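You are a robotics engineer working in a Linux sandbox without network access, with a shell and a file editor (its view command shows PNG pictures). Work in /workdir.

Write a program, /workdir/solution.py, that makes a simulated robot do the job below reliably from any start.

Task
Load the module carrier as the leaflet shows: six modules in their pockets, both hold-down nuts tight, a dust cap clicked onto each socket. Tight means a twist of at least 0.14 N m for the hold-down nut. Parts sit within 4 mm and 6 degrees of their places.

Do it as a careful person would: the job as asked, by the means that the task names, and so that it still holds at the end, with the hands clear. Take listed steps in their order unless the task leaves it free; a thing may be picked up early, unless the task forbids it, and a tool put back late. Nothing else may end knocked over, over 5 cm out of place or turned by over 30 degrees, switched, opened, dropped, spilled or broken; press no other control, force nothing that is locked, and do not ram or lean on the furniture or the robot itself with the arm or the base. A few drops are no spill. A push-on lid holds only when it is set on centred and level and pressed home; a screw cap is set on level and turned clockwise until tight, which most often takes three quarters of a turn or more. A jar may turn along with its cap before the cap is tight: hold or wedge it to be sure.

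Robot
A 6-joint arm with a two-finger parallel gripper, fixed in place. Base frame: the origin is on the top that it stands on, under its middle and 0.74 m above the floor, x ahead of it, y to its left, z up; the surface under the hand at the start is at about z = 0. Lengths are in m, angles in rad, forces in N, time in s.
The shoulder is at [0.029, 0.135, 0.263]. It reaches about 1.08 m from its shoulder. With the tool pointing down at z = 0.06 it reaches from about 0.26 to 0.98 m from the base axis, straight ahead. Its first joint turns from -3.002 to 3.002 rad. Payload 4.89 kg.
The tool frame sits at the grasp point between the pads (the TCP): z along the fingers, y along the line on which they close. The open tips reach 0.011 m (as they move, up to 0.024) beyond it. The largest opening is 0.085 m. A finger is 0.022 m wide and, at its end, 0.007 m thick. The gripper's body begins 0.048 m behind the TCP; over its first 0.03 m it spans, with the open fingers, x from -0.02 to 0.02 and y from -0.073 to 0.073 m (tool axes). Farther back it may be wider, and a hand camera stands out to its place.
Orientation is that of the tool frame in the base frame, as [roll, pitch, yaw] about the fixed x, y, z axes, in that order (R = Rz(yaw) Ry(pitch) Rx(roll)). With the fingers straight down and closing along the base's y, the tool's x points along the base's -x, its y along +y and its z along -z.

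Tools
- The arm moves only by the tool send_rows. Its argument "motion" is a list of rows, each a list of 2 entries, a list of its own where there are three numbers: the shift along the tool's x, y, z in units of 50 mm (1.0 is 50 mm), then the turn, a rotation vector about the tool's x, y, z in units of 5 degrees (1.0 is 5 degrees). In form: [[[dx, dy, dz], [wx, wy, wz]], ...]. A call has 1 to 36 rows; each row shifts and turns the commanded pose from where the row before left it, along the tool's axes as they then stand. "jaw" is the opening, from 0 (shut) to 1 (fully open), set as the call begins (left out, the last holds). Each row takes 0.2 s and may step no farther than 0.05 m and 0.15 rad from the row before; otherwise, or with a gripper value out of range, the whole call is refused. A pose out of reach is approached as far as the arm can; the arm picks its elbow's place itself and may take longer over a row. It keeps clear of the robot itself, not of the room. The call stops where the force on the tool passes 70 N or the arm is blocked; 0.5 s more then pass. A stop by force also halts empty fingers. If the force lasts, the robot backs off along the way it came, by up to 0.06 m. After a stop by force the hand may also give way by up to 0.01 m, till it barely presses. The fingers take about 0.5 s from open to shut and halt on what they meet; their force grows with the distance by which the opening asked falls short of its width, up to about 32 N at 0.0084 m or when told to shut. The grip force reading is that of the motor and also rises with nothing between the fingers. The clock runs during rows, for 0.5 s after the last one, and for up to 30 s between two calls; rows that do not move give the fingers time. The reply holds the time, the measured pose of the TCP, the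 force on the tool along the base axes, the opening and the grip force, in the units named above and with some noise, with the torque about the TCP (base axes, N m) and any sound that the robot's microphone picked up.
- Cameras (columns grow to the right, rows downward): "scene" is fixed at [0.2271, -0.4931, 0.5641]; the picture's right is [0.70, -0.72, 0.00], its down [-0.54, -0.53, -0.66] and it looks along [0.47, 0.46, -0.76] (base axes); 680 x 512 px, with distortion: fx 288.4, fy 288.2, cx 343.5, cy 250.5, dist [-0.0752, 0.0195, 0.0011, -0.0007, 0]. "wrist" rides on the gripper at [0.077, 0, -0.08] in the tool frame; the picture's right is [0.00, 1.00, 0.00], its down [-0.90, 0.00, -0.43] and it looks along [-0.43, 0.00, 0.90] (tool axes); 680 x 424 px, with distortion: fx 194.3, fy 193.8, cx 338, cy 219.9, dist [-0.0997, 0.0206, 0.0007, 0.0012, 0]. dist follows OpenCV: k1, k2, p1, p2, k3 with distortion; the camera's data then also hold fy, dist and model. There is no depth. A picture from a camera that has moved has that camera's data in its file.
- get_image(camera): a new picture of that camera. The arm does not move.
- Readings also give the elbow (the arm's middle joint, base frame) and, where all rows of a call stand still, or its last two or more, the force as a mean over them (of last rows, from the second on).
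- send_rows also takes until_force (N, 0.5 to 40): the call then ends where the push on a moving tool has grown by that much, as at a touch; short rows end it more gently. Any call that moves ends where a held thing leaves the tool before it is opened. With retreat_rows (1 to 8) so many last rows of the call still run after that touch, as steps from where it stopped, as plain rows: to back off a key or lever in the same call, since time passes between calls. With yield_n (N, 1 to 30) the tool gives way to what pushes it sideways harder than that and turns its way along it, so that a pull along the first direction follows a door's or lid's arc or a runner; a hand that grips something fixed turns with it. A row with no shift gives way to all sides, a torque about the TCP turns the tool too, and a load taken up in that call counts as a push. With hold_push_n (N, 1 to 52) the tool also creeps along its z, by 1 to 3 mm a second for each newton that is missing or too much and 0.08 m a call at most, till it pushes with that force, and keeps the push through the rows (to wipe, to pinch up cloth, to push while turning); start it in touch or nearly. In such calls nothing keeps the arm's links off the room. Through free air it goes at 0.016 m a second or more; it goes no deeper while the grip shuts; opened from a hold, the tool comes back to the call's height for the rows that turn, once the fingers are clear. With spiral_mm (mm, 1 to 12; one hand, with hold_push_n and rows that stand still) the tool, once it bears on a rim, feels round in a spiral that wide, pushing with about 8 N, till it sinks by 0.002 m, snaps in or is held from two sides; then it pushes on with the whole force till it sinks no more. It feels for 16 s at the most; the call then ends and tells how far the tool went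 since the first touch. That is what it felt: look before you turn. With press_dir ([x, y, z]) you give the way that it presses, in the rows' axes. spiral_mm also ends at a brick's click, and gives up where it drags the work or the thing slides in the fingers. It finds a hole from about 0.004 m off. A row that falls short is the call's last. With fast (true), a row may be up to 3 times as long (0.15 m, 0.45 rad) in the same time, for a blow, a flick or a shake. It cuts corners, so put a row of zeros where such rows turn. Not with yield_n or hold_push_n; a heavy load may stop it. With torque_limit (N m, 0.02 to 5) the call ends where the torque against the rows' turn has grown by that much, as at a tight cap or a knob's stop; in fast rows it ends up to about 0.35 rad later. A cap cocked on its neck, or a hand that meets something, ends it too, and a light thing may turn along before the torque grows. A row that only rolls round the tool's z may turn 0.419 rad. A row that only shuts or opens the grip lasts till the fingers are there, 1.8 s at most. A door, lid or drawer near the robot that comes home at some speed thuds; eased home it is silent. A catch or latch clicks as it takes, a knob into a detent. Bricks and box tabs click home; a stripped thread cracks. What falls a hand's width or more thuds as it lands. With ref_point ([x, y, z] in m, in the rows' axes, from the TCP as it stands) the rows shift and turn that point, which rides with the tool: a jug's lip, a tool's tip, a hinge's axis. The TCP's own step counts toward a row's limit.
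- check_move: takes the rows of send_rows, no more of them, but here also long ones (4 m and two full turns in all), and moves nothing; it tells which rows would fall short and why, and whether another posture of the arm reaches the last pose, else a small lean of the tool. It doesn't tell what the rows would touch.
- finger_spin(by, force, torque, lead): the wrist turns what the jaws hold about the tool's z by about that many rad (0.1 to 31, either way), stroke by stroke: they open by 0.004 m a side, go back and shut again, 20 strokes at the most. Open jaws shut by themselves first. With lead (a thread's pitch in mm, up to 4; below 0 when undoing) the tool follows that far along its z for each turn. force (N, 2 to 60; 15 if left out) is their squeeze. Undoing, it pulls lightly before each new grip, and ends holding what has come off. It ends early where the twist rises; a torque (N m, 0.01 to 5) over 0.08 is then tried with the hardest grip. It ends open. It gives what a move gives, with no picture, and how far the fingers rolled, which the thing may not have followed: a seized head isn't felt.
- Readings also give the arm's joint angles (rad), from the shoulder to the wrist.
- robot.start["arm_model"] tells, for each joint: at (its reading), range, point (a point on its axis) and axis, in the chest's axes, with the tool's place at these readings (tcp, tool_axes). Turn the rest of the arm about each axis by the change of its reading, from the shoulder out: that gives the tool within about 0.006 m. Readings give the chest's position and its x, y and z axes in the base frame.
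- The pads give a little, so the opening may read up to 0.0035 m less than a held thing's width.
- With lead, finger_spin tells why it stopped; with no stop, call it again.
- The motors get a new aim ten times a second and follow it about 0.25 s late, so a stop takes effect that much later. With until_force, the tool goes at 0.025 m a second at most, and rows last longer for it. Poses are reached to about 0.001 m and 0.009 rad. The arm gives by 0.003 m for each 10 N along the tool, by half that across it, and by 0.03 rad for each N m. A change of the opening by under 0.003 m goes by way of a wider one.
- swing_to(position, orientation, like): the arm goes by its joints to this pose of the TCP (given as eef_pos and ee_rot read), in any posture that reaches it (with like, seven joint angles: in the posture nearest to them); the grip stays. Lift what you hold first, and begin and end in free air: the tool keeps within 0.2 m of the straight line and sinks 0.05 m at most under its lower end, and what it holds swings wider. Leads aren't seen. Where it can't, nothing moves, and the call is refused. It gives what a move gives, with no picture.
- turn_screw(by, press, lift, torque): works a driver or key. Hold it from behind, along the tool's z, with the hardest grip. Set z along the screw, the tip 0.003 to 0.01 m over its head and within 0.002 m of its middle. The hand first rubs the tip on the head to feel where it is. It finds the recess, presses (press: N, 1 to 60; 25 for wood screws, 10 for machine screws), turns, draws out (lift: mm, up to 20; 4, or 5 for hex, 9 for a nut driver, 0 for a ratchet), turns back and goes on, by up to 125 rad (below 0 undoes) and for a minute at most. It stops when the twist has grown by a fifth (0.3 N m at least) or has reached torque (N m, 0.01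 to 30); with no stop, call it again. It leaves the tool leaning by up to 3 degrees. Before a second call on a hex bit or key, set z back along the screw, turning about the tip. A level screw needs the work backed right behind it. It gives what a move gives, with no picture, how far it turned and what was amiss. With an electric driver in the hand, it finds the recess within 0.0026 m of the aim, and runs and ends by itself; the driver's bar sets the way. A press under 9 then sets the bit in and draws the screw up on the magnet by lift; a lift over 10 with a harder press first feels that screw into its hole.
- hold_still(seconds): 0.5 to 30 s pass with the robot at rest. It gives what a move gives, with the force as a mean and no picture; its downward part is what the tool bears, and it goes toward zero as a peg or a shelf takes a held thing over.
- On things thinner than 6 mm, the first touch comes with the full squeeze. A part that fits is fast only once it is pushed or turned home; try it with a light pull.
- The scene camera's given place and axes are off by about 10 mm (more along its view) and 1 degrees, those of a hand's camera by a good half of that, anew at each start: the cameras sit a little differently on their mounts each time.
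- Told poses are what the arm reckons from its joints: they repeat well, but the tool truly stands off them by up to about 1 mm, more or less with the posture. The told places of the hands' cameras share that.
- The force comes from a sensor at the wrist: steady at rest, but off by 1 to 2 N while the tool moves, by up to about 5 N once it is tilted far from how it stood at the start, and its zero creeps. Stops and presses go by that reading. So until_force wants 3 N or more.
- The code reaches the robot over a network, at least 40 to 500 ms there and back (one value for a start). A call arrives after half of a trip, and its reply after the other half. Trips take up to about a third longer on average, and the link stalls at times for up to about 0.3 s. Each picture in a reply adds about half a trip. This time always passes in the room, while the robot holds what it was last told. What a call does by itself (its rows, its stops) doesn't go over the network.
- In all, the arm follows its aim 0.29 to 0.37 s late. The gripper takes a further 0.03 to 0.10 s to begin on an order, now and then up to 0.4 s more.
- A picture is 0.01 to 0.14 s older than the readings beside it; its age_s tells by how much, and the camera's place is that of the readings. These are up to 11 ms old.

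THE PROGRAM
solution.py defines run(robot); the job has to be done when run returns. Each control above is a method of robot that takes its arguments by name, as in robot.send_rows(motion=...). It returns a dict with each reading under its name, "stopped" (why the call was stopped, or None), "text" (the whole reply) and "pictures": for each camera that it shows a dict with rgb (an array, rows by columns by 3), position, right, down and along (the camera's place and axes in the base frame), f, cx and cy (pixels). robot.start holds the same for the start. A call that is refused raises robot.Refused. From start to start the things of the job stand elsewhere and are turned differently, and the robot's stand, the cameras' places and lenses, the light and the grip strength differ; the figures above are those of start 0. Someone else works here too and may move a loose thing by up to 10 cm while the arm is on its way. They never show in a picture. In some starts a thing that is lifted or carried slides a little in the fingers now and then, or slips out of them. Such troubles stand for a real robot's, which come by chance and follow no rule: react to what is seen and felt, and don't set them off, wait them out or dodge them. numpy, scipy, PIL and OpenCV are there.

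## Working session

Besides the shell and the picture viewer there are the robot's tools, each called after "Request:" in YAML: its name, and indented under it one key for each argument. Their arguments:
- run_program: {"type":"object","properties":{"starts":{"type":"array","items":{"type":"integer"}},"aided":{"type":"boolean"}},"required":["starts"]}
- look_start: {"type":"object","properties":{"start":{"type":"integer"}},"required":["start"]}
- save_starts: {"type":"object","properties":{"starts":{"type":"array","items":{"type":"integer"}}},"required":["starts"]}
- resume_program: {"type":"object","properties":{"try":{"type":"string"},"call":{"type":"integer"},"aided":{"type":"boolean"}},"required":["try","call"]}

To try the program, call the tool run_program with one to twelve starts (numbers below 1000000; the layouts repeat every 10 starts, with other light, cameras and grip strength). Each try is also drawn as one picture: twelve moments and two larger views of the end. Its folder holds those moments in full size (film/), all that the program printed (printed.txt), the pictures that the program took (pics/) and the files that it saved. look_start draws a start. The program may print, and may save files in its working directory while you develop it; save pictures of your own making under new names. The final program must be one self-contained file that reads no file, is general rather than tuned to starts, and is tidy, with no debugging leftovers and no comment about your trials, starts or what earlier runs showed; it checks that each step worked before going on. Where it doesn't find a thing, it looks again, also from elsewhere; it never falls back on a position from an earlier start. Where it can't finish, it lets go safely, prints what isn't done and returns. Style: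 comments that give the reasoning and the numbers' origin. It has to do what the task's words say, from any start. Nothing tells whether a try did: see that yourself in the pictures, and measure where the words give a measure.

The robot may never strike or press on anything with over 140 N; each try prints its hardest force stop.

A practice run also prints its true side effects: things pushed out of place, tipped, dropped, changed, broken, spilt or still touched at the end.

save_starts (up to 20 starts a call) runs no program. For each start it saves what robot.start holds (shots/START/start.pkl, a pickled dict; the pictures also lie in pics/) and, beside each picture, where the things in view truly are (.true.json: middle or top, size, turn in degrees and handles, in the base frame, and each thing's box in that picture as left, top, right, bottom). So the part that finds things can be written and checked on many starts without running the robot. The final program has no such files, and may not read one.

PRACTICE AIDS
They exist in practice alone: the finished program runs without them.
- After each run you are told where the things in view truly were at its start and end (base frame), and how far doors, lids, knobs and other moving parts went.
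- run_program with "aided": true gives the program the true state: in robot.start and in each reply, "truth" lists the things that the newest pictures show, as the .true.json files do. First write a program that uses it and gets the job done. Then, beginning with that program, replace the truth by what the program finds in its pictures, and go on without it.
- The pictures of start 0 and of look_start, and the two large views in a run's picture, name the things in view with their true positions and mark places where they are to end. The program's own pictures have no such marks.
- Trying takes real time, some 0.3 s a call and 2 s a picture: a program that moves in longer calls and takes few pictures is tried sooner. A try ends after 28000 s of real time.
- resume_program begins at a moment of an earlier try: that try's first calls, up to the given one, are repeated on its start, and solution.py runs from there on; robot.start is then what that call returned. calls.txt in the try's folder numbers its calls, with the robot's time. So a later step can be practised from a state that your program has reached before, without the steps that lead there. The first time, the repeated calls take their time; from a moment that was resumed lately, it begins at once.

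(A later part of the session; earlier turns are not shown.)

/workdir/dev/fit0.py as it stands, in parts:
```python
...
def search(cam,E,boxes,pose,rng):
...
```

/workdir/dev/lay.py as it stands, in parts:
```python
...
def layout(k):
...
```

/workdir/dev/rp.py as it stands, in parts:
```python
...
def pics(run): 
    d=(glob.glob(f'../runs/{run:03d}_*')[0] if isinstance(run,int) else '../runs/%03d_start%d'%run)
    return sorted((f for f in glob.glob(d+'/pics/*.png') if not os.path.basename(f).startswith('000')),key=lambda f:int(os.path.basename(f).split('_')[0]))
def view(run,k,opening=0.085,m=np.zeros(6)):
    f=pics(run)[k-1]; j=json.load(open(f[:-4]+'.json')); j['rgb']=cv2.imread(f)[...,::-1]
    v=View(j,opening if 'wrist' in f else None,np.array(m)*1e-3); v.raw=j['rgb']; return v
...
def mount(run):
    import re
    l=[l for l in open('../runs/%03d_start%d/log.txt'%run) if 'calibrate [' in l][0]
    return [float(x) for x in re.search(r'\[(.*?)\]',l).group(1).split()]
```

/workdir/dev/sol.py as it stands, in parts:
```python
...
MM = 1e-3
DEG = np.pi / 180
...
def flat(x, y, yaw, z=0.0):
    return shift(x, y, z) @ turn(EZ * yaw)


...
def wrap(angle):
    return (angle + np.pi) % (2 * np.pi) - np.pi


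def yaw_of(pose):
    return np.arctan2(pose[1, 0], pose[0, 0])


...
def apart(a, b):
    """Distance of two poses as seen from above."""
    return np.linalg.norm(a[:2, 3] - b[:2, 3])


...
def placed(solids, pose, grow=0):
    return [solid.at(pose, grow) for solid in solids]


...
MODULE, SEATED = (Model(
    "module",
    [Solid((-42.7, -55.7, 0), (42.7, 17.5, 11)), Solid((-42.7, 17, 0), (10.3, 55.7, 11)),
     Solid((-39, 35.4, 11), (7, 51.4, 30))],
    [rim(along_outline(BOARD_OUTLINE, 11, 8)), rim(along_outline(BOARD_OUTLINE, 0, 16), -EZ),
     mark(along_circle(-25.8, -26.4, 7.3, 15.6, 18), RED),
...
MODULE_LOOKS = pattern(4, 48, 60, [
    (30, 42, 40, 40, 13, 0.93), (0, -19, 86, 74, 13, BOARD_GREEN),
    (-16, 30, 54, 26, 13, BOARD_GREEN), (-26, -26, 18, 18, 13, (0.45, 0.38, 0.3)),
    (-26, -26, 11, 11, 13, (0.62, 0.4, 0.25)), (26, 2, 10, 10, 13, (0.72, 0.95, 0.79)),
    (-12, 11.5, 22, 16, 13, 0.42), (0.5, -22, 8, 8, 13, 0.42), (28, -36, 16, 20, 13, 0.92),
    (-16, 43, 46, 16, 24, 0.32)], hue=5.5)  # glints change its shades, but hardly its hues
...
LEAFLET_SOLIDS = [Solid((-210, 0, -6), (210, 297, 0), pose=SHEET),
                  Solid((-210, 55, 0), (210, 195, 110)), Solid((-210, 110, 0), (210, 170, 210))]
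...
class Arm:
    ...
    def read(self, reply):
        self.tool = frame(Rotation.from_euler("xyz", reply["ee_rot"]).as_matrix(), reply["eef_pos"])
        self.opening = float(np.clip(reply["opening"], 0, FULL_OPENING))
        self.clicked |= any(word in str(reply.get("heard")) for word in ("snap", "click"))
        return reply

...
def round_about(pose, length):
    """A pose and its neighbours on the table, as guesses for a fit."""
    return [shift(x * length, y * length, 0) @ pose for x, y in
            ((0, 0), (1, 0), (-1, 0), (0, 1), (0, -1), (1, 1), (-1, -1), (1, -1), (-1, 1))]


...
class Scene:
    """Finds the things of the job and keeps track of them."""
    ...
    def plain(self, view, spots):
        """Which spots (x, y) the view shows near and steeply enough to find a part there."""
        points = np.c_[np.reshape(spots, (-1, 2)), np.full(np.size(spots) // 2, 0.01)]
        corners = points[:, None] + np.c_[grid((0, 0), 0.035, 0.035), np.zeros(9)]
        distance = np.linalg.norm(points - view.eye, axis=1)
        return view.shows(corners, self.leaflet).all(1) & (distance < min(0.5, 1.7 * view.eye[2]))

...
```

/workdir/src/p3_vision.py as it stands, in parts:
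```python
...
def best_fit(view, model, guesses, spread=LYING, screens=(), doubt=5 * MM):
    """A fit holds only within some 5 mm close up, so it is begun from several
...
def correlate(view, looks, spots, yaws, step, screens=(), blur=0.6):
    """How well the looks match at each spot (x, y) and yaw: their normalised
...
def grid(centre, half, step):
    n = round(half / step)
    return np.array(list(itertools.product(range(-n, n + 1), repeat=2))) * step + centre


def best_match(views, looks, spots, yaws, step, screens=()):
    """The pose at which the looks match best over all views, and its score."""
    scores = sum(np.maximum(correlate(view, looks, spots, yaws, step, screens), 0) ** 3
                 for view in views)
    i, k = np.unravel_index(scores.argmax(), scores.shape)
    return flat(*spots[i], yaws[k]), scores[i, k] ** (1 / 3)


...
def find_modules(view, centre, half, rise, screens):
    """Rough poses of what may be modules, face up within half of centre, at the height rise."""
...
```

```bash
cd /workdir; cat src/p8_job.py; cat dev/mk.sh
```

```text
# ----------------------------------------------------------------- the job

TWIST = 0.2  # N m: the 0.14 that is asked, and a margin for the wrist sensor
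TRIES = 8  # for each step of the leaflet


class Held:
    """A part in the fingers; pose is in the tool frame, width the reading when it was gripped."""

    def __init__(self, model, grip, pose, width):
        self.model, self.grip, self.pose, self.width = model, grip, pose, width

    def points(self):
        return apply(self.pose, self.model.point[::4])


class Job:
    def __init__(self, robot):
        self.arm = Arm(robot)
        self.scene = Scene(self.arm)
        self.planner = Planner(self.arm, self.scene)
        self.held = None

    def go(self, pose, opening=None):
        load = self.held.points() if self.held else ()
        self.arm.travel(pose, self.scene.tall, self.scene.low(), load, opening)

    def holding(self):
        return self.held is not None and self.arm.opening > self.held.width - 3 * MM

    # Picking up

    def approach(self, place):
        """Stand over a part that a fresh picture shows where it was expected."""
        arm, scene = self.arm, self.scene
        for looks in range(10):
            if not any(part.model is place.model for part in scene.loose):
                scene.survey([place.model])
            plan = self.planner.plan(place)
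            above = plan.tool @ APPROACH
            if looks and arm.near(above, 0.02, 0.2) and abs(arm.opening - plan.grip.opening) < 4 * MM:
                return plan
            self.go(above, plan.grip.opening)
            scene.notice(scene.picture(), plan.part.middle[:2], 0.16)
        raise Trouble(f"the {place.model.name} does not stay put")

    def reach_down(self, tool):
        """Bring the open fingers round a part; tells if they met something."""
        self.arm.move(tool @ shift(0, 0, -0.04))
        return self.arm.feel(tool, 7)

    def lift(self):
        """Up to the carrying height; under the stand's plate there is room for less."""
        arm, held = self.arm, self.held
        balls = hand_balls(arm.opening, held.points())
        rises = [rise for rise in (CARRY_HEIGHT - held.model.lowest(arm.tool @ held.pose), 0.03, 0.012)
                 if fits([shift(0, 0, rise) @ arm.tool], balls, self.scene.tall, [TABLE])]
        arm.rise(max(rises + [4 * MM]))

    def take(self, plan):
        arm, scene, part, grip = self.arm, self.scene, plan.part, plan.grip
        if self.reach_down(plan.tool):
            raise Trouble(f"the fingers met something on the way to the {part.model.name}")
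        arm.jaws(0)
        # The pads give, so the opening reads up to 3.5 mm under the width.
        if not -4.5 * MM < arm.opening - grip.width < 2.5 * MM:
            raise Trouble(f"the fingers missed the {part.model.name}")
        # The pads have centred the part and turned it square to them.
        view = scene.picture()
        guess = arm.tool @ inv(grip.tool)
        spread = np.where(np.r_[grip.pinch, 0, 0, 1], (0.3 * MM,) * 3 + (0.005,) * 3, FREE if part.fallen else LYING)
        pose, score = best_fit(view, part.model, round_about(guess if part.fallen else level(guess), 3 * MM),
                               spread, scene.leaflet)
        if score < FOUND:
            raise Trouble(f"the {part.model.name} does not show between the fingers")
        scene.loose.remove(part)
        self.held = Held(part.model, grip, inv(arm.tool) @ pose, arm.opening)
        self.lift()

    def rearrange(self, plan):
        """Drag, park or tip a part. The grip need not be exact, as the part is found anew."""
        arm, part = self.arm, plan.part
        if self.reach_down(plan.tool):
            if plan.action == "park":
                raise Trouble(f"the fingers met something on the way to the {part.model.name}")
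            arm.move(arm.tool @ shift(0, 0, -0.7 * MM))
        arm.jaws(0)
        if arm.opening < 3 * MM:
            raise Trouble(f"the fingers missed the {part.model.name}")
        self.scene.loose.remove(part)
        self.held = Held(part.model, plan.grip, inv(arm.tool) @ part.pose, arm.opening)
        if plan.action == "drag":
            arm.feel(plan.goal @ inv(plan.tool) @ arm.tool, 12)
            self.let_go()
        else:
            self.lift()
            self.set_down(plan.goal)
        self.find_dropped(part.model, (plan.goal @ inv(plan.tool) @ part.pose)[:2, 3])

    # Putting down

    def check_hold(self, view):
        """Measure the part in the fingers. It can slide down between the pads,
        and a module's weight can make it sag about their line."""
        held, tool, screens = self.held, self.arm.tool, self.scene.leaflet
        if not self.holding():
            raise Trouble(f"the {held.model.name} slipped out of the fingers")
        pose = tool @ held.pose
        slides = [shift(0, 0, -slide * MM) for slide in (0, 4, 8, 12)]
        seen, score = best_fit(view, held.model, [slide @ pose for slide in slides], SLID, screens)
        if held.model is MODULE and score < 0.75:
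            pinch = held.grip.pinch
            spread = np.r_[np.where(pinch, 0.5 * MM, 8 * MM), np.where(pinch, 0.2, 0.01)]
            guesses = [slide @ tool @ turn(EY * sag * DEG) @ held.pose
                       for sag in (0, 8, -8, 16, -16) for slide in slides]
            sagged, better = best_fit(view, MODULE, guesses, spread, screens)
            if better > score + 0.1:
                seen, score = sagged, better
        if score < FOUND:
            raise Trouble(f"the {held.model.name} does not show between the fingers")
        # Light and background shift these fits by a millimetre or so.
        change = offset(pose, seen)
        if np.linalg.norm(change[:3]) > 2 * MM or np.linalg.norm(change[3:]) > 1.2 * DEG:
            held.pose = inv(tool) @ seen

    def hover(self, goal, mouth, aim):
        """Bring the held part to just above the mouth of a goal; aim measures the goal anew."""
        arm, held = self.arm, self.held
        for _ in range(6):
            if apart(arm.tool @ held.pose, goal) > 0.02:
                self.go(shift(0, 0, CARRY_HEIGHT - goal[2, 3]) @ goal @ inv(held.pose))
            view = self.scene.picture()
            self.check_hold(view)
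            goal = aim(view, placed(held.model.solids, arm.tool @ held.pose))
            above = shift(0, 0, mouth + 6 * MM) @ goal @ inv(held.pose)
            if arm.near(above, 2 * MM, 1.5 * DEG):
                return goal
            if not fits([above], hand_balls(arm.opening), self.scene.tall, self.scene.low(goal)):
                raise Trouble(f"the {held.model.name} hangs too crooked to be put in")
            if apart(arm.tool @ held.pose, goal) <= 0.02:
                # First across, then down, so that it stays clear of its neighbours.
                across = shift(0, 0, max(0, self.short_of(goal) - mouth - 6 * MM)) @ above
                arm.follow(arm.line(across, 0.02) + arm.line(above, 0.02, across))
        raise Trouble(f"the {held.model.name} does not hang still")

    def short_of(self, goal):
        return (self.arm.tool @ self.held.pose - goal)[2, 3]

    def lower(self, goal, mouth):
        """Set the held part down by touch."""
        arm, tool = self.arm, goal @ inv(self.held.pose)
        arm.move(shift(0, 0, mouth + 3 * MM) @ tool)
        arm.feel(shift(0, 0, -3 * MM) @ tool, 5)
        if not self.holding():
            raise Trouble(f"the {self.held.model.name} slipped out of the fingers")

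    def let_go(self):
        opening, self.held = self.held.grip.opening, None
        self.arm.jaws(opening)
        self.arm.move(self.arm.tool @ APPROACH, 0.015)

    def set_down(self, tool):
        """Put the held part on the table, which it meets about at this tool pose,
        or sooner if it has slid or sagged."""
        self.go(shift(0, 0, CARRY_HEIGHT) @ tool)
        self.arm.move(shift(0, 0, 0.025) @ tool)
        self.arm.feel(shift(0, 0, -5 * MM) @ tool, 4)
        self.let_go()

    def put(self, place, same):
        arm, scene = self.arm, self.scene
        for _ in range(3):
            goal = self.hover(place.pose(scene.carrier) @ same, place.mouth,
                              lambda view, screens: scene.aim(view, place, screens) @ same)
            arm.clicked = False
            self.lower(goal, place.mouth)
            if self.short_of(goal) > 3 * MM and place.model is not MODULE and not arm.clicked:
                # A cap or nut has under 1 mm of play: feel round for the fit.
                arm.send([STILL] * 3, hold_push_n=10, spiral_mm=3, press_dir=(-arm.tool[2, :3]).tolist())
            if place.model is CAP and (self.short_of(goal) < 3 * MM or arm.clicked):
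                arm.feel(shift(0, 0, -8 * MM) @ arm.tool, 10)
                place.fastened = arm.clicked
            if self.short_of(goal) < 3 * MM or place.fastened:
                place.filled = True
                return self.let_go()
            arm.rise(max(place.mouth + 12 * MM - self.short_of(goal), 6 * MM), 0.01)
        raise Trouble(f"{place.name} does not go in")

    # Fastening

    def stand_over(self, place, choices, opening):
        """Go over a filled place for one of the grips; gives the tool pose, freshly measured."""
        seat = place.pose(self.scene.carrier)
        for grip, in cheapest([(grip.cost + abs(stance(seat @ grip.tool)[5] + 0.5), grip) for grip in choices]):
            if self.planner.clear([seat @ grip.tool, seat @ grip.tool @ APPROACH], grip, []):
                self.go(seat @ grip.tool @ APPROACH, opening)
                return self.scene.aim(self.scene.picture(), place) @ grip.tool
        raise Trouble(f"{place.name} is out of reach")

    def tighten(self, place):
        """Run a nut down its six turns of 1 mm until the twist is reached."""
        arm, upright = self.arm, [grip for grip in GRIPS[NUT] if grip.lean == 0]
        if self.reach_down(self.stand_over(place, upright, upright[0].opening)):
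            raise Trouble(f"the fingers met something on the way to {place.name}")
        for _ in range(4):
            reply = arm.read(arm.call("finger_spin", by=20, force=15, torque=TWIST, lead=1.0))
            if reply["stopped"]:
                break
        arm.move(arm.tool @ APPROACH, 0.015)
        self.confirm(place)
        if "twist" not in str(reply["stopped"]) or place.seat[2, 3] > CARRIER_TOP + NUT_START / 2:
            raise Trouble(f"{place.name} is not tight")

    def press(self, place):
        """Press a cap that has not clicked home with the shut fingertips on its rib."""
        tips = grips((0, 0), CAP_RIB[1][2], [(0, 0, 0), (180, 0, 0)])
        tool = self.stand_over(place, [grip for grip in tips if abs(grip.lean) < UPRIGHT], 1 * MM)
        self.arm.move(shift(0, 0, 15 * MM) @ tool)
        self.arm.feel(shift(0, 0, -12 * MM) @ tool, 20)
        self.arm.move(tool @ APPROACH, 0.015)
        self.confirm(place)

    def confirm(self, place):
        """Look whether the part sits in its place; if not, it counts as dropped."""
        scene = self.scene
        view = scene.picture()
        scene.aim(view, place)
        pose = scene.seated(view, place)
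        if pose is None:
            view = scene.look_at(place.pose(scene.carrier)[:2, 3], 0.1, wrap(stance(self.arm.tool)[5] + 1.5))
            scene.aim(view, place)
            pose = scene.seated(view, place)
        if pose is None:
            place.filled = place.fastened = False
            scene.drops = [(place.model, place.pose(scene.carrier)[:2, 3])]
            raise Trouble(f"{place.name} does not show in its place")
        if place.model is NUT:
            place.seat = shift(0, 0, (pose - place.pose(scene.carrier))[2, 3]) @ place.seat

    # The steps, and what to do when one fails

    def fill(self, place):
        for _ in range(6):
            plan = self.approach(place)
            self.planner.tried[plan.grip] += 1
            if plan.action == "put":
                self.take(plan)
                return self.put(place, plan.goal)
            self.rearrange(plan)
        raise Trouble(f"no {place.model.name} could be brought into a good grip")

    def step(self, place):
        if not place.filled:
            self.fill(place)
        self.confirm(place)
        if place.model is NUT:
            self.tighten(place)
        elif place.model is CAP and not place.fastened:
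            self.press(place)
        place.done, self.scene.drops = True, []

    def find_dropped(self, model, spot):
        """Look for a part that left the fingers about there, from up to four sides."""
        scene = self.scene
        scene.drops = [(model, spot)]
        roll = stance(self.arm.tool)[5]
        for turns in (0, 1, 0.5, 1.5):
            scene.notice(scene.look_at(spot, 0.12, wrap(roll + turns * np.pi)), spot, 0.2)
            if not scene.lacking(model):
                return

    def set_aside(self):
        """Put what the fingers hold down on a free spot of the table."""
        held = self.held
        goal = self.planner.parking(Part(held.model, self.arm.tool @ held.pose), held.grip, GRIPS[held.model])
        if goal is None:
            raise Trouble(f"no room to put the {held.model.name} down")
        self.set_down(goal @ inv(held.pose))
        return goal[:2, 3]

    def recover(self, place):
        """After a trouble: empty the hand, back off, and see how things lie now."""
        arm, scene = self.arm, self.scene
        arm.send([STILL] * 3)
        dropped = self.held is not None
        if self.holding():
            return self.find_dropped(place.model, self.set_aside())
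        self.held, pose = None, arm.tool
        arm.jaws(min(arm.opening + FINGER_PLAY, FULL_OPENING))
        if pose[2, 3] < 0.1:
            arm.move(pose @ APPROACH, 0.015)
        seat = place.pose(scene.carrier)
        if dropped and apart(pose, seat) < 0.07:
            # It may have fallen right into its place.
            view = scene.look_at(seat[:2, 3], 0.1)
            scene.aim(view, place)
            place.filled = scene.seated(view, place) is not None
        if not place.filled and (dropped or scene.lacking(place.model)):
            self.find_dropped(place.model, pose[:2, 3])
        elif not place.filled:
            scene.notice(scene.look_at(pose[:2, 3], 0.15), pose[:2, 3], 0.2)

    def work_at(self, place):
        self.planner.tried.clear()
        for attempt in range(TRIES):
            try:
                if attempt:
                    self.recover(place)
                return self.step(place)
            except Trouble as trouble:
                print(f"{place.name}: {trouble}")
        raise Trouble(f"{place.name} was given up")

    def review(self):
        """Look over the whole carrier; a step whose part does not show is taken up again."""
        scene = self.scene
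        view = scene.look_at(scene.carrier[:2, 3], 0.14)
        scene.track_carrier(view)
        for place in scene.places:
            place.done = place.done and scene.seated(view, place) is not None

    def do(self):
        """Follow the leaflet, with a review before the nuts lock the modules in and one at the end."""
        scene = self.scene
        scene.get_bearings()
        scene.survey([MODULE, NUT, CAP])
        for places in (scene.places[:len(POCKETS)], scene.places):
            for place in places:
                if not place.done:
                    self.work_at(place)
            self.review()
            for place in places:
                if not place.done:
                    self.work_at(place)

    def withdraw(self):
        """Leave nothing in the fingers, and the hand clear above the work."""
        arm = self.arm
        if self.holding():
            try:
                self.set_aside()
            except Trouble:
                arm.feel(shift(0, 0, -arm.tool[2, 3]) @ arm.tool, 4)
                self.let_go()
        if arm.tool[2, 3] < 0.16:
            arm.move(arm.tool @ APPROACH)


def run(robot):
    job = Job(robot)
    try:
        job.do()
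        print("The carrier is loaded.")
    except Trouble as trouble:
        left = [place.name for place in job.scene.places if not place.done]
        print(f"Stopped, as {trouble}. Not done: {', '.join(left) if job.scene.places else 'everything'}.")
    try:
        job.withdraw()
    except Trouble as trouble:
        print(f"The hand is not clear: {trouble}")
#!/bin/bash
# mk.sh [dbg [extra]]
cd /workdir/src; cat p[0-9]*.py > /workdir/dev/sol.py; cp /workdir/dev/sol.py /workdir/solution.py
if [ -n "$1" ]; then cat /workdir/dev/dbg.py >> /workdir/solution.py; fi
if [ -n "$2" ]; then cat /workdir/dev/$2 >> /workdir/solution.py; fi
python3 -m pyflakes /workdir/dev/sol.py 2>/dev/null; python3 -c "import ast;ast.parse(open('/workdir/solution.py').read())"
```

```bash
cd /workdir; cat dev/rp.py dev/t18.py dev/dbg.py; wc -l dev/mock.py; ls runs/011_start25; ls runs/011_start25/pics | head; cat start0/pics/000_wrist.json | head -40
```

```text
import os; os.environ['OMP_NUM_THREADS']='1'
from sol import *
import glob,json
from v0 import grid as G, crop
np.set_printoptions(precision=2,suppress=True,linewidth=200)
def pics(run): 
    d=(glob.glob(f'../runs/{run:03d}_*')[0] if isinstance(run,int) else '../runs/%03d_start%d'%run)
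    return sorted((f for f in glob.glob(d+'/pics/*.png') if not os.path.basename(f).startswith('000')),key=lambda f:int(os.path.basename(f).split('_')[0]))
def view(run,k,opening=0.085,m=np.zeros(6)):
    f=pics(run)[k-1]; j=json.load(open(f[:-4]+'.json')); j['rgb']=cv2.imread(f)[...,::-1]
    v=View(j,opening if 'wrist' in f else None,np.array(m)*1e-3); v.raw=j['rgb']; return v
def draw(v,items,f=2,screens=(),im=None):
    if im is None: im=cv2.resize(np.clip(v.rgb*1.2,0,255).astype(np.uint8),None,fx=f,fy=f,interpolation=cv2.INTER_CUBIC)
    for model,pose in items:
        use,found,normal,w=find_edges(v,model,pose,2,screens)
        px=v.project(apply(pose,model.point[use]))
        for p,q,n,ww in zip(px,found,normal,w):
            ok=ww>0 and abs((q-p)@n)<0.8
            cv2.circle(im,tuple(np.round(((p+.5)*f-.5)*16).astype(int)),20,(0,0,255) if ok else (255,0,255),-1,cv2.LINE_AA,4)
    return im
def O(o): return str(np.r_[o[:3] * 1e3, o[3:] / DEG])

def mount(run):
    import re
    l=[l for l in open('../runs/%03d_start%d/log.txt'%run) if 'calibrate [' in l][0]
    return [float(x) for x in re.search(r'\[(.*?)\]',l).group(1).split()]
from rp import *
ims=[]
for run,k,pose in (((11,25),41,flat(.4217,-.1478,59*DEG)),((11,32),40,flat(.3746,.1497,130*DEG))):
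    v=view(run,k,.058,mount(run))
    print([ (p[:2,3],yaw_of(p)/DEG) for p in candidates(v,MODULE,pose[:2,3],.21,0,[])])
    p,s=best_fit(v,MODULE,[pose]); print(s,O(offset(pose,p)))
    print(best_match([v],MODULE_LOOKS,grid(pose[:2,3],8*MM,2*MM),yaw_of(pose)+np.arange(-4,5)*2.5*DEG,2*MM)[1], correlate(v,MODULE_LOOKS,grid(pose[:2,3],8*MM,8*MM),yaw_of(pose)+np.arange(-1,2)*5*DEG,4*MM,(),1.0).max())
    ims.append(v.raw.copy())
G(ims,2,'/workdir/pics/a.png')


# ---- development tracing (not part of the final program)
import time, traceback
np.set_printoptions(precision=1, suppress=True, linewidth=250)
class Spy:
    def __init__(s, r): s.r = r; s.start = r.start; s.Refused = r.Refused; s.truth = []; s.n = 0; s.clock = 0; s.pic = 0
    def __getattr__(s, k):
        f = getattr(s.r, k)
        def g(**kw):
            r = f(**kw); s.n += 1; s.last = r
            if 'truth' in r and k == 'get_image': s.truth = r['truth']
            if k == 'get_image': s.pic += 1
            s.clock = r.get('clock', s.clock)
            if k == 'finger_spin' or 'spiral_mm' in kw or 'hold_push_n' in kw: log('   ', k, ' | '.join(l for l in r['text'].split('\n') if not l.startswith(('chest', 'elbow', 'joint', 'clock', 'ee_rot'))))
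            elif r.get('stopped') or r.get('heard'): log('   stop', str(r.get('stopped'))[:60], r.get('heard', ''), r.get('ft_force'))
            return r
        return g
LOG = open('log.txt', 'w')
def log(*a): print('%3d %4.0f p%d' % (SPY.n, SPY.clock, SPY.pic), *a, file=LOG, flush=True)
def P(p): return '(%.4f %.4f %.4f y%.1f t%.1f)' % (*p[:3, 3], yaw_of(p) / DEG, tilt_of(p) / DEG)
def O(o): return str(np.r_[o[:3] * 1e3, o[3:] / DEG])
MID = {'module': 0.015, 'cap': 0.0107, 'nut': 0.0113, 'carrier': 0.02}
def truth(model, pose):
    key = {'module': 'control', 'cap': 'cap', 'nut': 'nut', 'carrier': 'carrier'}[model.name]
    c = apply(pose, EZ * MID[model.name]); T = [a for a in SPY.truth if key in a['name']]
    if not T: return ''
    a = min(T, key=lambda a: np.linalg.norm(c - a['centre'])); per = {'module': 360, 'nut': 1e-3}.get(model.name, 180)
    return 'err %s yaw %.1f truetilt %s' % ((c - a['centre']) * 1e3, (yaw_of(pose) / DEG - a['yaw'] + per / 2) % per - per / 2, a['tilt'])
def trace(cls, name, after):
    if not hasattr(cls, name): return
    f = getattr(cls, name)
    def g(self, *a, **k):
        t = time.process_time()
        try: r = f(self, *a, **k)
        except Trouble as e:
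            if not getattr(e, 'seen', 0): log('!!', name, e); e.seen = 1
            raise
        m = after(self, r, *a, **k); t = time.process_time() - t
        if m is not None: log(name, m, '[%.1fs]' % t if t > 1.5 else '')
        return r
    setattr(cls, name, g)
def G(g): return 'w%.0f lean%.0f h%.0f' % (g.width * 1e3, g.lean / DEG, np.arctan2(-g.tool[0, 1], g.tool[1, 1]) / DEG)
SC = []
_bf = best_fit
def best_fit(*a, **k):
    r = _bf(*a, **k); SC.append(r); return r
trace(Scene, 'find_carrier', lambda s, r: P(s.carrier) + ' %.2f' % SC[-1][1])
trace(Scene, 'find_leaflet', lambda s, r, v: P(r @ shift(0, .0965, 0)) + ' views %d' % len(v))
trace(Scene, 'stand_leaflet', lambda s, r, p: P(p @ shift(0, .0965, 0)))
trace(Scene, 'calibrate', lambda s, r: '%s %s %s' % (s.mount_error * 1e3, P(s.carrier), truth(CARRIER, s.carrier)))
def L(p): return p.model.name[0] + ('F' if p.fallen else '') + '(%.3f %.3f)' % tuple(p.pose[:2, 3])
trace(Scene, 'notice', lambda s, r, *a: ''.join(sorted(p.model.name[0] for p in s.loose)) + ' '.join([''] + ['FALLEN ' + P(p.pose) + truth(p.model, p.pose) for p in s.loose if p.fallen]))
trace(Scene, 'survey', lambda s, r, *a: ' '.join(map(L, s.loose)))
trace(Scene, 'track_carrier', lambda s, r, *a: P(s.carrier) + ' %.2f' % SC[-1][1])
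trace(Planner, 'plan', lambda s, r, *a: '%s %s %s %s %s %s' % (r.action, r.part.model.name, P(r.part.pose), G(r.grip), 'goal ' + P(r.goal) if r.action != 'put' else '', truth(r.part.model, r.part.pose)))
trace(Job, 'take', lambda s, r, p: 'held-nominal %s %.2f op %.4f' % (O(offset(inv(p.grip.tool), s.held.pose)), SC[-1][1], s.arm.opening))
trace(Job, 'check_hold', lambda s, r, v: '%s held-nominal %s %s' % (['%.2f' % q[1] for q in SC[-2:]], O(offset(inv(s.held.grip.tool), s.held.pose)), truth(s.held.model, s.arm.tool @ s.held.pose)))
trace(Job, 'lower', lambda s, r, g, m: 'short %.1f xy %s' % (s.short_of(g) * 1e3, O(offset(g, s.arm.tool @ s.held.pose))))
trace(Scene, 'seated', lambda s, r, v, pl, *a: '%s %s %s %.2f %s' % (pl.name, r is not None, O(offset(pl.pose(s.carrier), SC[-1][0])), SC[-1][1], truth(pl.model, SC[-1][0])))
trace(Job, 'step', lambda s, r, pl: '======== %s fastened %s' % (pl.name, pl.fastened))
def TR(): return ' '.join('%s(%.3f %.3f %.3f y%s t%s)' % (a['name'][:6], *a['centre'], a['yaw'], a['tilt']) for a in SPY.truth if a['tilt'] > 3 and a['name'] != 'leaflet')
for _n in ('recover', 'rearrange', 'set_down', 'tighten', 'review', 'press', 'set_aside', 'find_dropped', 'put', 'approach', 'withdraw'): trace(Job, _n, lambda s, r, *a, n=_n: None if n in ('put', 'approach') else TR())
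_follow = Arm.follow
def follow(s, poses, opening=None):
    try: return _follow(s, poses, opening)
    except Trouble: log('   miss', O(offset(poses[-1], s.tool)), 'goal', P(poses[-1]), np.round(stance(poses[-1]), 2).tolist(), 'rows', len(poses), SPY.last['text'].replace('\n', ' | ')[:600]); raise
Arm.follow = follow
trace(Arm, 'travel', lambda s, r, *a, **k: None)
_run = run
def run(robot):
    global SPY
    SPY = Spy(robot)
    try: _run(SPY)
    except Exception: log(traceback.format_exc()); print(traceback.format_exc()[-600:])
    log('end')
114 dev/mock.py
calls.txt
film
film.png
log.txt
pics
printed.txt
solution.py
000_scene.json
000_scene.png
000_wrist.json
000_wrist.png
002_scene.json
002_scene.png
003_wrist.json
003_wrist.png
005_wrist.json
005_wrist.png
{"position": [0.3121, 0.2125, 0.3341], "right": [0.0013, 1.0, 0.0011], "down": [0.9027, -0.0017, 0.4301], "along": [0.4301, 0.0004, -0.9027], "f": 194.3, "cx": 338.0, "cy": 219.9, "fy": 193.8, "dist": [-0.0997, 0.0206, 0.0007, 0.0012, 0], "model": "radial", "age_s": 0.045}
```

```bash
cd /workdir; cat dev/mock.py; cat dev/lay.py
```

```text
"""Kinematic mock: true vision replaced by truth. python mock.py seed..."""
import sys, time, traceback
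from lay import *
import sol
class Refused(Exception): pass
class Thing:
    def __init__(s,m,p): s.model=m; s.pose=p; s.place=None; s.z=0
class Fake:
    Refused=Refused
    def __init__(s,k,seed,pmove=0,pdrop=0,verbose=0):
        s.L=layout(k); s.rng=np.random.default_rng(seed); s.things=[Thing(m,p) for m,p in s.L['parts']]
        s.carrier=s.L['carrier']; s.tool=shift(.3885,.2126,.2538)@turn(EZ*np.pi)@DOWN; s.op=.085; s.held=None; s.n=0; s.clock=0; s.pmove=pmove; s.pdrop=pdrop
        s.events=[]; s.start=s.reply(); s.npic=0
    def reply(s,**k): return dict(dict(eef_pos=s.tool[:3,3].tolist(),ee_rot=Rotation.from_matrix(s.tool[:3,:3]).as_euler('xyz').tolist(),opening=s.op,stopped=None,text='',clock=s.clock),**k)
    def get_image(s,camera):
        s.npic+=1; s.clock+=.5
        p=s.tool@MOUNT if camera=='wrist' else frame(np.array([(.7,-.72,0),(-.54,-.53,-.66),(.47,.46,-.76)]).T,(.2271,-.4931,.5641))
        w=camera=='wrist'
        return dict(pictures={camera:dict(rgb=np.full((424 if w else 512,680,3),100,np.uint8),position=p[:3,3],right=p[:3,0],down=p[:3,1],along=p[:3,2],f=194 if w else 288,cx=340,cy=220 if w else 250)})
    def check_move(s,motion): return {}
    def support(s,t,pose):
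        c=inv(s.carrier)@pose
        for half in (np.eye(4),turn(EZ*np.pi)):
            if t.model is MODULE and any(apart(half@c,p)<.003 for p in POCKETS): return POCKET_FLOOR
            if t.model is NUT and any(apart(c,p)<.003 for p in STUDS): return CARRIER_TOP+NUT_START
        if t.model is CAP and any(o.model is MODULE and apart(o.pose@CAP_SEAT,pose)<.003 for o in s.things): return .028
        return 0
    def send_rows(s,motion,jaw=None,until_force=None,**k):
        assert 1<=len(motion)<=36
        s.clock+=.7; heard=None
        if jaw is not None:
            assert 0<=jaw<=1
            if jaw==0 and not s.held:
                s.op=0
                tip=apply(s.tool,EZ*.02)
                for t in s.things:
                    if min(x.distance(tip) for x in placed(t.model.solids,t.pose))<.011 :
                        G=[g for g in GRIPS[t.model]+DRAGS[t.model]]
                        if t.model is NUT: s.op=.027
                        else:
                            g=min(G,key=lambda g:min(np.linalg.norm(offset(t.pose@q@g.tool,s.tool)*(1,1,1,.05,.05,.05)) for q in SAME[t.model])); s.op=g.width
                        s.held=t; s.rel=inv(s.tool)@t.pose
            elif jaw>0:
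                s.op=jaw*.085
                if s.held:
                    t=s.held; s.held=None; z=s.support(t,t.pose); t.pose=level(t.pose,z)
        for r in motion:
            d=np.r_[np.array(r[0])*.05,np.array(r[1])*5*DEG]
            if np.linalg.norm(d[:3])>.05 or np.linalg.norm(d[3:])>.15: raise Refused('step')
            s.tool=s.tool@nudge(d); s.clock+=.2
            j=Postures([stance(s.tool)])
            if np.abs(j.tools[0]-s.tool).max()>1e-4 or j.joints[0,2]<1e-3: s.events.append('UNREACH')
            hb=hand_balls(s.op); c=apply(s.tool,hb[:,:3])
            for t in s.things:
                if t is not s.held and np.linalg.norm(t.pose[:3,3]-s.tool[:3,3])<.2 and min((x.distance(c)-hb[:,3]).min() for x in placed(t.model.solids,t.pose))<-.002: s.events.append('HIT %s %d'%(t.model.name,s.clock))
            if s.held:
                t=s.held; t.pose=s.tool@s.rel; z=s.support(t,t.pose); low=t.model.lowest(t.pose)-t.model.lowest(np.eye(4))
                if low<z-1e-4:
                    if not until_force: s.events.append('RAM %s %.4f'%(t.model.name,low-z))
                    s.tool=shift(0,0,z-low)@s.tool; t.pose=s.tool@s.rel
                    return s.reply(stopped='force',heard='snap' if t.model is CAP and z>0 else None)
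                if low>.03 and s.rng.random()<s.pdrop:
                    s.held=None; s.op=0; p=s.free(t,t.pose,.05); t.pose=p; s.events.append('drop '+t.model.name); return s.reply(stopped='left')
        if not s.held and len(motion)>6 and s.rng.random()<s.pmove:
            loose=[t for t in s.things if t.pose[2,3]<.001]
            if loose:
                t=min(loose,key=lambda t:apart(t.pose,s.tool))
                if s.tool[2,3]>.06: t.pose=s.free(t,t.pose,.1); s.events.append('move '+t.model.name)
        return s.reply()
    def free(s,t,pose,r):
        for i in range(3000):
            p=flat(*(pose[:2,3]+s.rng.uniform(-1,1,2)*r*(.7+i/500)),yaw_of(pose)+s.rng.uniform(-.3,.3)); P=apply(p,t.model.hull)
            S=placed(CARRIER.solids,s.carrier)+placed(LEAFLET_SOLIDS,s.L['leaflet'])+[WALL.at(s.L['leaflet'])]+STAND+[x for o in s.things if o is not t for x in placed(o.model.solids,o.pose)]
            if min(x.distance(P).min() for x in S)>.006: return p
    def finger_spin(s,**k):
        s.clock+=160
        t=min(s.things,key=lambda t:apart(t.pose,s.tool)); assert t.model is NUT
        t.pose=level(t.pose,CARRIER_TOP+.0007); s.op=.038
        return s.reply(stopped='the twist rose')
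R=None
def vis(view,p,screens=()): return view.shows(apply(p,EZ*.02)[None],screens).all()
def fit(view,model,guess,spread=LYING,screens=(),doubt=0):
    if model is CARRIER: C=[R.carrier,R.carrier@turn(EZ*np.pi)]
    else: C=[t.pose@q for t in R.things if t.model.name==model.name for q in SAME[t.model]]
    if model is NUT: C=[frame(guess[:3,:3],c[:3,3]) for c in C]
    c=min(C,key=lambda c:np.linalg.norm(offset(guess,c)*(1,1,1,.05,.05,.05)))
    ok=np.linalg.norm(offset(guess,c)*(1,1,1,.05,.05,.05))<.01 and view.shows(apply(c,model.hull)).mean()>.3
    return (c,.9) if ok else (guess,.1)
def candidates(view,model,centre,half,rise,screens):
    return [level(t.pose,rise) for t in R.things if t.model is model and np.abs(t.pose[:2,3]-centre).max()<half and vis(view,t.pose,screens) and np.linalg.norm(t.pose[:3,3]-view.eye)<(.5 if view.rgb.shape[0]==424 else 1.1)]
def find(views,looks,*a,**k): return (R.L['leaflet'] if looks is LEAFLET_LOOKS else (R.carrier if not a or np.shape(a[0])!=(4,4) or np.cos(yaw_of(a[0])-yaw_of(R.carrier))>0 else R.carrier@turn(EZ*np.pi))),.8
sol.fit=fit; sol.candidates=candidates; sol.find_large=find; sol.find_near=find; sol.calibrate=lambda v,c,s:(np.zeros(6),c)
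_plan=Planner.plan
def plan(self,place):
    t=time.time(); r=_plan(self,place); t=time.time()-t
    if t>3: R.events.append('slow%.0f'%t)
    return r
Planner.plan=plan
for n in ('take','rearrange'):
    def w(n=n,f=getattr(Job,n)):
        def g(self,p):
            if p.action!='put' or p.grip.lean: R.events.append('%s:%s%d'%(p.action,p.part.model.name[0],round(p.grip.lean/DEG)))
            return f(self,p)
        setattr(Job,n,g)
    w()
def go(k,seed=0,**kw):
    global R
    R=Fake(k,seed,**kw); t=time.time()
    try: run(R)
    except Exception: traceback.print_exc()
    print('##',k,seed,len(R.things),'clock %.0f pics %d cpu %.0f'%(R.clock,R.npic,time.time()-t),' '.join(dict.fromkeys(R.events)),flush=True)
if __name__=='__main__':
    pm,pd=float(sys.argv[1]),float(sys.argv[2])
    for a in sys.argv[3:]: go(int(a)%10,int(a),pmove=pm,pdrop=pd)
from rp import *
KEY={'tested control module':MODULE,'dust cap':CAP,'hold-down nut':NUT}
def layout(k):
    T={}
    for f in (f'../shots/{k}/pics/000_scene.true.json',f'../shots/{k}/pics/000_wrist.true.json',f'../shots/{k+10}/pics/000_scene.true.json',f'../shots/{k+10}/pics/000_wrist.true.json'):
        for t in json.load(open(f))['things']: T[(t['name'],round(t['centre'][0],2),round(t['centre'][1],2))]=t
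    L=dict(parts=[])
    for t in T.values():
        p=flat(*t['centre'][:2],t['yaw']*DEG)
        if t['name']=='module carrier': L['carrier']=p
        elif t['name']=='leaflet': L['leaflet']=p@shift(0,-0.0965,0)
        elif t['name'] in KEY:
            if all(apart(p,q)>0.02 for _,q in L['parts']): L['parts'].append((KEY[t['name']],p))
    if 'leaflet' not in L: L['leaflet']=L['carrier']@(shift(-0.014,0.165,0) if k!=7 else flat(0.355,0.03,-90*DEG)); L['noleaf']=1
    return L
def top(L,S=380):
    im=np.full((int(1.5*S),int(1.5*S),3),255,np.uint8)
    def px(P): return np.int32(np.c_[(0.75-P[:,1])*S,(1.25-P[:,0])*S])
    def sol(s,c):
        if s.round: P=np.array([(np.cos(a)*s.half[0],np.sin(a)*s.half[0],0) for a in np.linspace(0,6.28,20)])+s.middle
        else: P=np.array([(x,y,z) for x in(-1,1) for y in(-1,1) for z in (-1,1)])*s.half+s.middle
        cv2.polylines(im,[cv2.convexHull(px(apply(s.pose,P)))],True,c,1,cv2.LINE_AA)
    for s in STAND: sol(s,(0,0,0))
    for r in (0.26,0.98): sol(cylinder(r*1e3,0,1),(180,180,180))
    for s in placed(CARRIER.solids,L['carrier'])+placed(LEAFLET_SOLIDS,L['leaflet']): sol(s,(0,0,200))
    for m,p in L['parts']:
        for s in placed(m.solids,p): sol(s,{MODULE:(0,130,0),CAP:(255,0,0),NUT:(200,160,0)}[m])
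    return im
if __name__=='__main__':
    ims=[]
    for k in range(10):
        L=layout(k); print(k,len(L['parts']),L['carrier'][:2,3],yaw_of(L['carrier'])/DEG,O(offset(L['carrier'],L['leaflet'])),'noleaf' in L); ims.append(top(L)[20:470])
    G(ims,4,'/workdir/pics/a.png')
```

```bash
cd /workdir; ls runs/011_start25/pics | grep -c true; head -50 runs/011_start25/log.txt | cut -c1-220; ls shots; du -sh runs
```

```text
0
  5    5 p3 find_carrier (0.3338 -0.4202 0.0000 y-83.9 t0.0) 0.99 
  7   12 p4 find_leaflet (0.6603 -0.3926 0.0000 y-88.5 t0.0) views 4 [5.7s]
  7   12 p4 stand_leaflet (0.6603 -0.3926 0.0000 y-88.5 t0.0) 
 15   39 p8 calibrate [-1.1  1.4 -9.4 -3.2  8.9  2.8] (0.3324 -0.4172 0.0000 y-83.9 t0.0) err [ 0.4  0.8 -0. ] yaw 0.1 truetilt 0 
 15   39 p8 stand_leaflet (0.6353 -0.4102 0.0000 y-90.0 t0.0) 
 15   39 p8 notice ccm [2.6s]
 15   39 p8 notice cccccmmmnn [3.2s]
 15   39 p8 notice cccccmmmnn [2.2s]
 15   39 p8 notice ccccccmmmmnn [3.9s]
 18   65 p10 notice ccccccmmmmmnn [1.8s]
 21   77 p11 notice ccccccmmmmmnn [2.1s]
 23   84 p12 notice ccccccmmmmmmnn [3.4s]
 23   84 p12 survey m(0.429 -0.684) m(0.421 -0.148) m(0.263 -0.035) m(0.456 0.024) n(0.310 -0.767) c(0.215 -0.643) c(0.032 -0.739) c(0.045 -0.450) c(0.108 -0.665) m(0.270 -0.170) m(0.507 -0.852) c(0.581 -0.673) n(0.198 -
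 23   84 p12 plan put module (0.4208 -0.1478 0.0000 y59.1 t0.0) w46 lean0 h90  err [-1.2  0.2  0. ] yaw 0.1 truetilt 0 
 25   91 p13 notice ccccccmmmmmnn 
 25   91 p13 plan put module (0.4563 0.0250 0.0000 y12.9 t0.0) w46 lean0 h90  err [-1.7  0.   0. ] yaw -0.1 truetilt 0 
 28  104 p14 notice ccccccmmmmmnn 
 28  104 p14 plan put module (0.4572 0.0255 0.0000 y12.5 t0.0) w46 lean0 h90  err [-0.8  0.5  0. ] yaw -0.5 truetilt 0 
 33  114 p15 take held-nominal [-0.2  0.2 -0.   0.   0.  -0. ] 0.81 op 0.0459 
 35  118 p16 check_hold ['0.81', '0.87'] held-nominal [-0.2  0.2 -0.   0.   0.  -0. ] err [ 0.1  0.5 -0.6] yaw -0.0 truetilt 0 
 35  118 p16 track_carrier (0.3325 -0.4174 0.0006 y-83.8 t0.1) 0.99 
 37  121 p17 check_hold ['0.99', '0.88'] held-nominal [-0.2  0.2 -0.   0.   0.  -0. ] err [ 0.4  0.4 -0.2] yaw -0.0 truetilt 0 
 37  121 p17 track_carrier (0.3326 -0.4175 0.0007 y-83.9 t0.1) 0.99 
 39  125 p17    stop stopped in row 6: the force on the tool changed by as much a  [-0.1, -0.1, 0.6]
 39  125 p17 lower short -0.9 xy [ 0.7 -0.4 -0.9  0.  -0.3 -0. ] 
 42  128 p18 track_carrier (0.3328 -0.4175 0.0006 y-83.8 t0.1) 1.00 
 42  128 p18 seated module 1 True [ 0.3 -0.9 -0.2 -0.  -0.  -0.4] 0.97 err [0.6 0.5 0.2] yaw -0.2 truetilt 0 
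 42  128 p18 step ======== module 1 fastened False [2.0s]
 42  128 p18 plan put module (0.4291 -0.6839 0.0000 y-95.6 t0.0) w46 lean0 h90  err [2.1 2.1 0. ] yaw 0.4 truetilt 0 
 44  133 p19 notice ccccccmmmmnn 
 44  133 p19 plan put module (0.4279 -0.6853 0.0000 y-95.6 t0.0) w46 lean0 h90  err [0.9 0.7 0. ] yaw 0.4 truetilt 0 
 49  144 p20 take held-nominal [-0.1  0.1 -0.7 -0.1  0.   0. ] 0.84 op 0.0459 
 51  147 p21 check_hold ['0.84', '0.84'] held-nominal [-0.1  0.1 -0.7 -0.1  0.   0. ] err [ 0.7  1.3 -0.2] yaw 0.1 truetilt 0 
 51  147 p21 track_carrier (0.3324 -0.4175 0.0004 y-83.9 t0.1) 1.00 
 53  149 p22 check_hold ['1.00', '0.87'] held-nominal [-0.1  0.1 -0.7 -0.1  0.   0. ] err [ 0.7  1.1 -0.3] yaw 0.1 truetilt 0 
 53  149 p22 track_carrier (0.3322 -0.4175 0.0010 y-83.8 t0.1) 0.99 
 55  154 p22    stop stopped in row 6: the force on the tool changed by as much a  [0.1, 0.1, 0.7]
 55  154 p22 lower short -0.9 xy [ 0.5  0.7 -0.9  0.   0.1 -0. ] 
 58  157 p23 track_carrier (0.3322 -0.4174 0.0005 y-83.8 t0.1) 0.99 
 58  157 p23 seated module 2 True [ 0.3 -0.1 -0.2 -0.  -0.  -0.2] 0.98 err [-0.2  1.2  0.3] yaw 0.0 truetilt 0 
 58  157 p23 step ======== module 2 fastened False 
 58  157 p23 plan put module (0.2634 -0.0347 0.0000 y-104.2 t0.0) w46 lean8 h90  err [0.4 0.3 0. ] yaw -0.2 truetilt 0 
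 60  162 p24 notice ccccccmmmnn 
 60  162 p24 plan put module (0.2630 -0.0342 0.0000 y-103.8 t0.0) w46 lean8 h90  err [ 0.   0.8 -0. ] yaw 0.2 truetilt 0 
 65  172 p25 take held-nominal [-0.1 -0.6  0.  -0.1 -0.2 -0. ] 0.90 op 0.0459 
 67  176 p26 check_hold ['0.90', '0.90'] held-nominal [-0.1 -0.6  0.  -0.1 -0.2 -0. ] err [ 0.5  1.2 -0.1] yaw -0.3 truetilt 0 
 67  176 p26 track_carrier (0.3320 -0.4177 0.0006 y-83.8 t0.2) 0.99 
 69  179 p27 check_hold ['0.99', '0.96'] held-nominal [-0.1 -0.6  0.  -0.1 -0.2 -0. ] err [ 1.3  0.8 -0.4] yaw 0.2 truetilt 0 
 69  179 p27 track_carrier (0.3322 -0.4174 0.0007 y-83.8 t0.2) 0.97 
 71  183 p27    stop stopped in row 6: the force on the tool changed by as much a  [-0.4, 0.3, 0.3]
0
1
10
11
12
13
14
15
16
17
18
19
2
3
4
5
6
7
8
9
1.2G	runs
```

```bash
cd /workdir/dev; cat > t21.py <<'E'
from lay import *
import re,sys,time,pickle
RUNS=[(10,s) for s in (3,6,7,9)]+[(11,s) for s in (20,21,22,25,28,29,31,32,34,36,37)]
def cases():
    for run in RUNS:
        L=layout(run[1]%10); m=mount(run); lines=open('../runs/%03d_start%d/log.txt'%run).read().split('\n')
        leaf=placed(LEAFLET_SOLIDS,L['leaflet'])
        mods=[p for mm,p in L['parts'] if mm is MODULE]
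        last=[int(l.split()[2][1:]) for l in lines if ' survey ' in l][0]
        for k in range(5,last+1):
            if 'wrist' in pics(run)[k-1]: yield 'survey',run,k,.085,m,mods,leaf,None
        seen=set()
        for a,b in zip(lines,lines[1:]):
            if ' notice ' in a and re.search(r'plan \w+ module',b):
                k=int(b.split()[2][1:]); x,y,yw=re.search(r'\((\S+) (\S+) \S+ y(\S+)',b).groups()
                if k>last and k not in seen and len(seen)<14:
                    seen.add(k); p=flat(float(x),float(y),float(yw)*DEG); yield 'near',run,k,.058,m,[p],leaf,p[:2,3]
if __name__=='__main__':
    from sol import Scene
    sc=Scene(None); out=[]
    for kind,run,k,op,m,mods,leaf,c in cases():
        v=view(run,k,op,m); sc.leaflet=leaf
        for p in mods:
            if kind=='survey' and not sc.plain(v,p[:2,3])[0]: continue
            q,s=best_fit(v,MODULE,round_about(p,4*MM),screens=leaf)
            if s<0.42: out.append((kind,run,k,s,0,0,0)); print('nofit',kind,run,k,round(s,2),round(np.linalg.norm(p[:3,3]-v.eye),2)); continue
            fine=best_match([v],MODULE_LOOKS,grid(q[:2,3],8*MM,2*MM),yaw_of(q)+np.arange(-4,5)*2.5*DEG,2*MM,leaf)[1]
            S=correlate(v,MODULE_LOOKS,grid(q[:2,3],48*MM,8*MM),yaw_of(q)+np.arange(36)*10*DEG+3*DEG,4*MM,leaf,1.0)
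            near=np.linalg.norm(grid((0,0),48*MM,8*MM),axis=1)<.012
            true=S[near][:,[0,-1]].max(); false=S[:,3:-3].max()
            C=find_modules(v,q[:2,3],.1,0,leaf); ok=any(apart(a,q)<.008 and abs(wrap(yaw_of(a)-yaw_of(q)))<.15 for a in C)
            out.append((kind,run,k,s,fine,true,false,ok))
            if not ok: print('miss',kind,run,k,'fit %.2f fine %.2f coarse %.2f false %.2f d %.2f'%(s,fine,true,false,np.linalg.norm(p[:3,3]-v.eye)))
    A=np.array([o[3:] for o in out if len(o)==8],float); print(len(out),len(A),np.percentile(A,[0,2,10,50],axis=0),A[:,-1].mean())
E
time python3 t21.py
```

```text
miss near (10, 9) 35 fit 0.83 fine 0.47 coarse 0.45 false 0.39 d 0.21
miss survey (11, 20) 10 fit 0.67 fine 0.56 coarse 0.51 false 0.42 d 0.39
miss survey (11, 25) 11 fit 0.84 fine 0.43 coarse 0.44 false 0.37 d 0.33
miss near (11, 32) 28 fit 0.93 fine 0.45 coarse 0.43 false 0.40 d 0.18
miss survey (11, 34) 10 fit 0.83 fine 0.44 coarse 0.40 false 0.39 d 0.29
miss near (11, 37) 39 fit 0.90 fine 0.39 coarse 0.39 false 0.37 d 0.19
250 250 [[0.54 0.39 0.39 0.33 0.  ]
 [0.62 0.46 0.43 0.36 0.  ]
 [0.69 0.51 0.5  0.37 1.  ]
 [0.84 0.61 0.6  0.42 1.  ]] 0.976
real	1m20.294s
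user	1m18.847s
sys	0m0.291s
```

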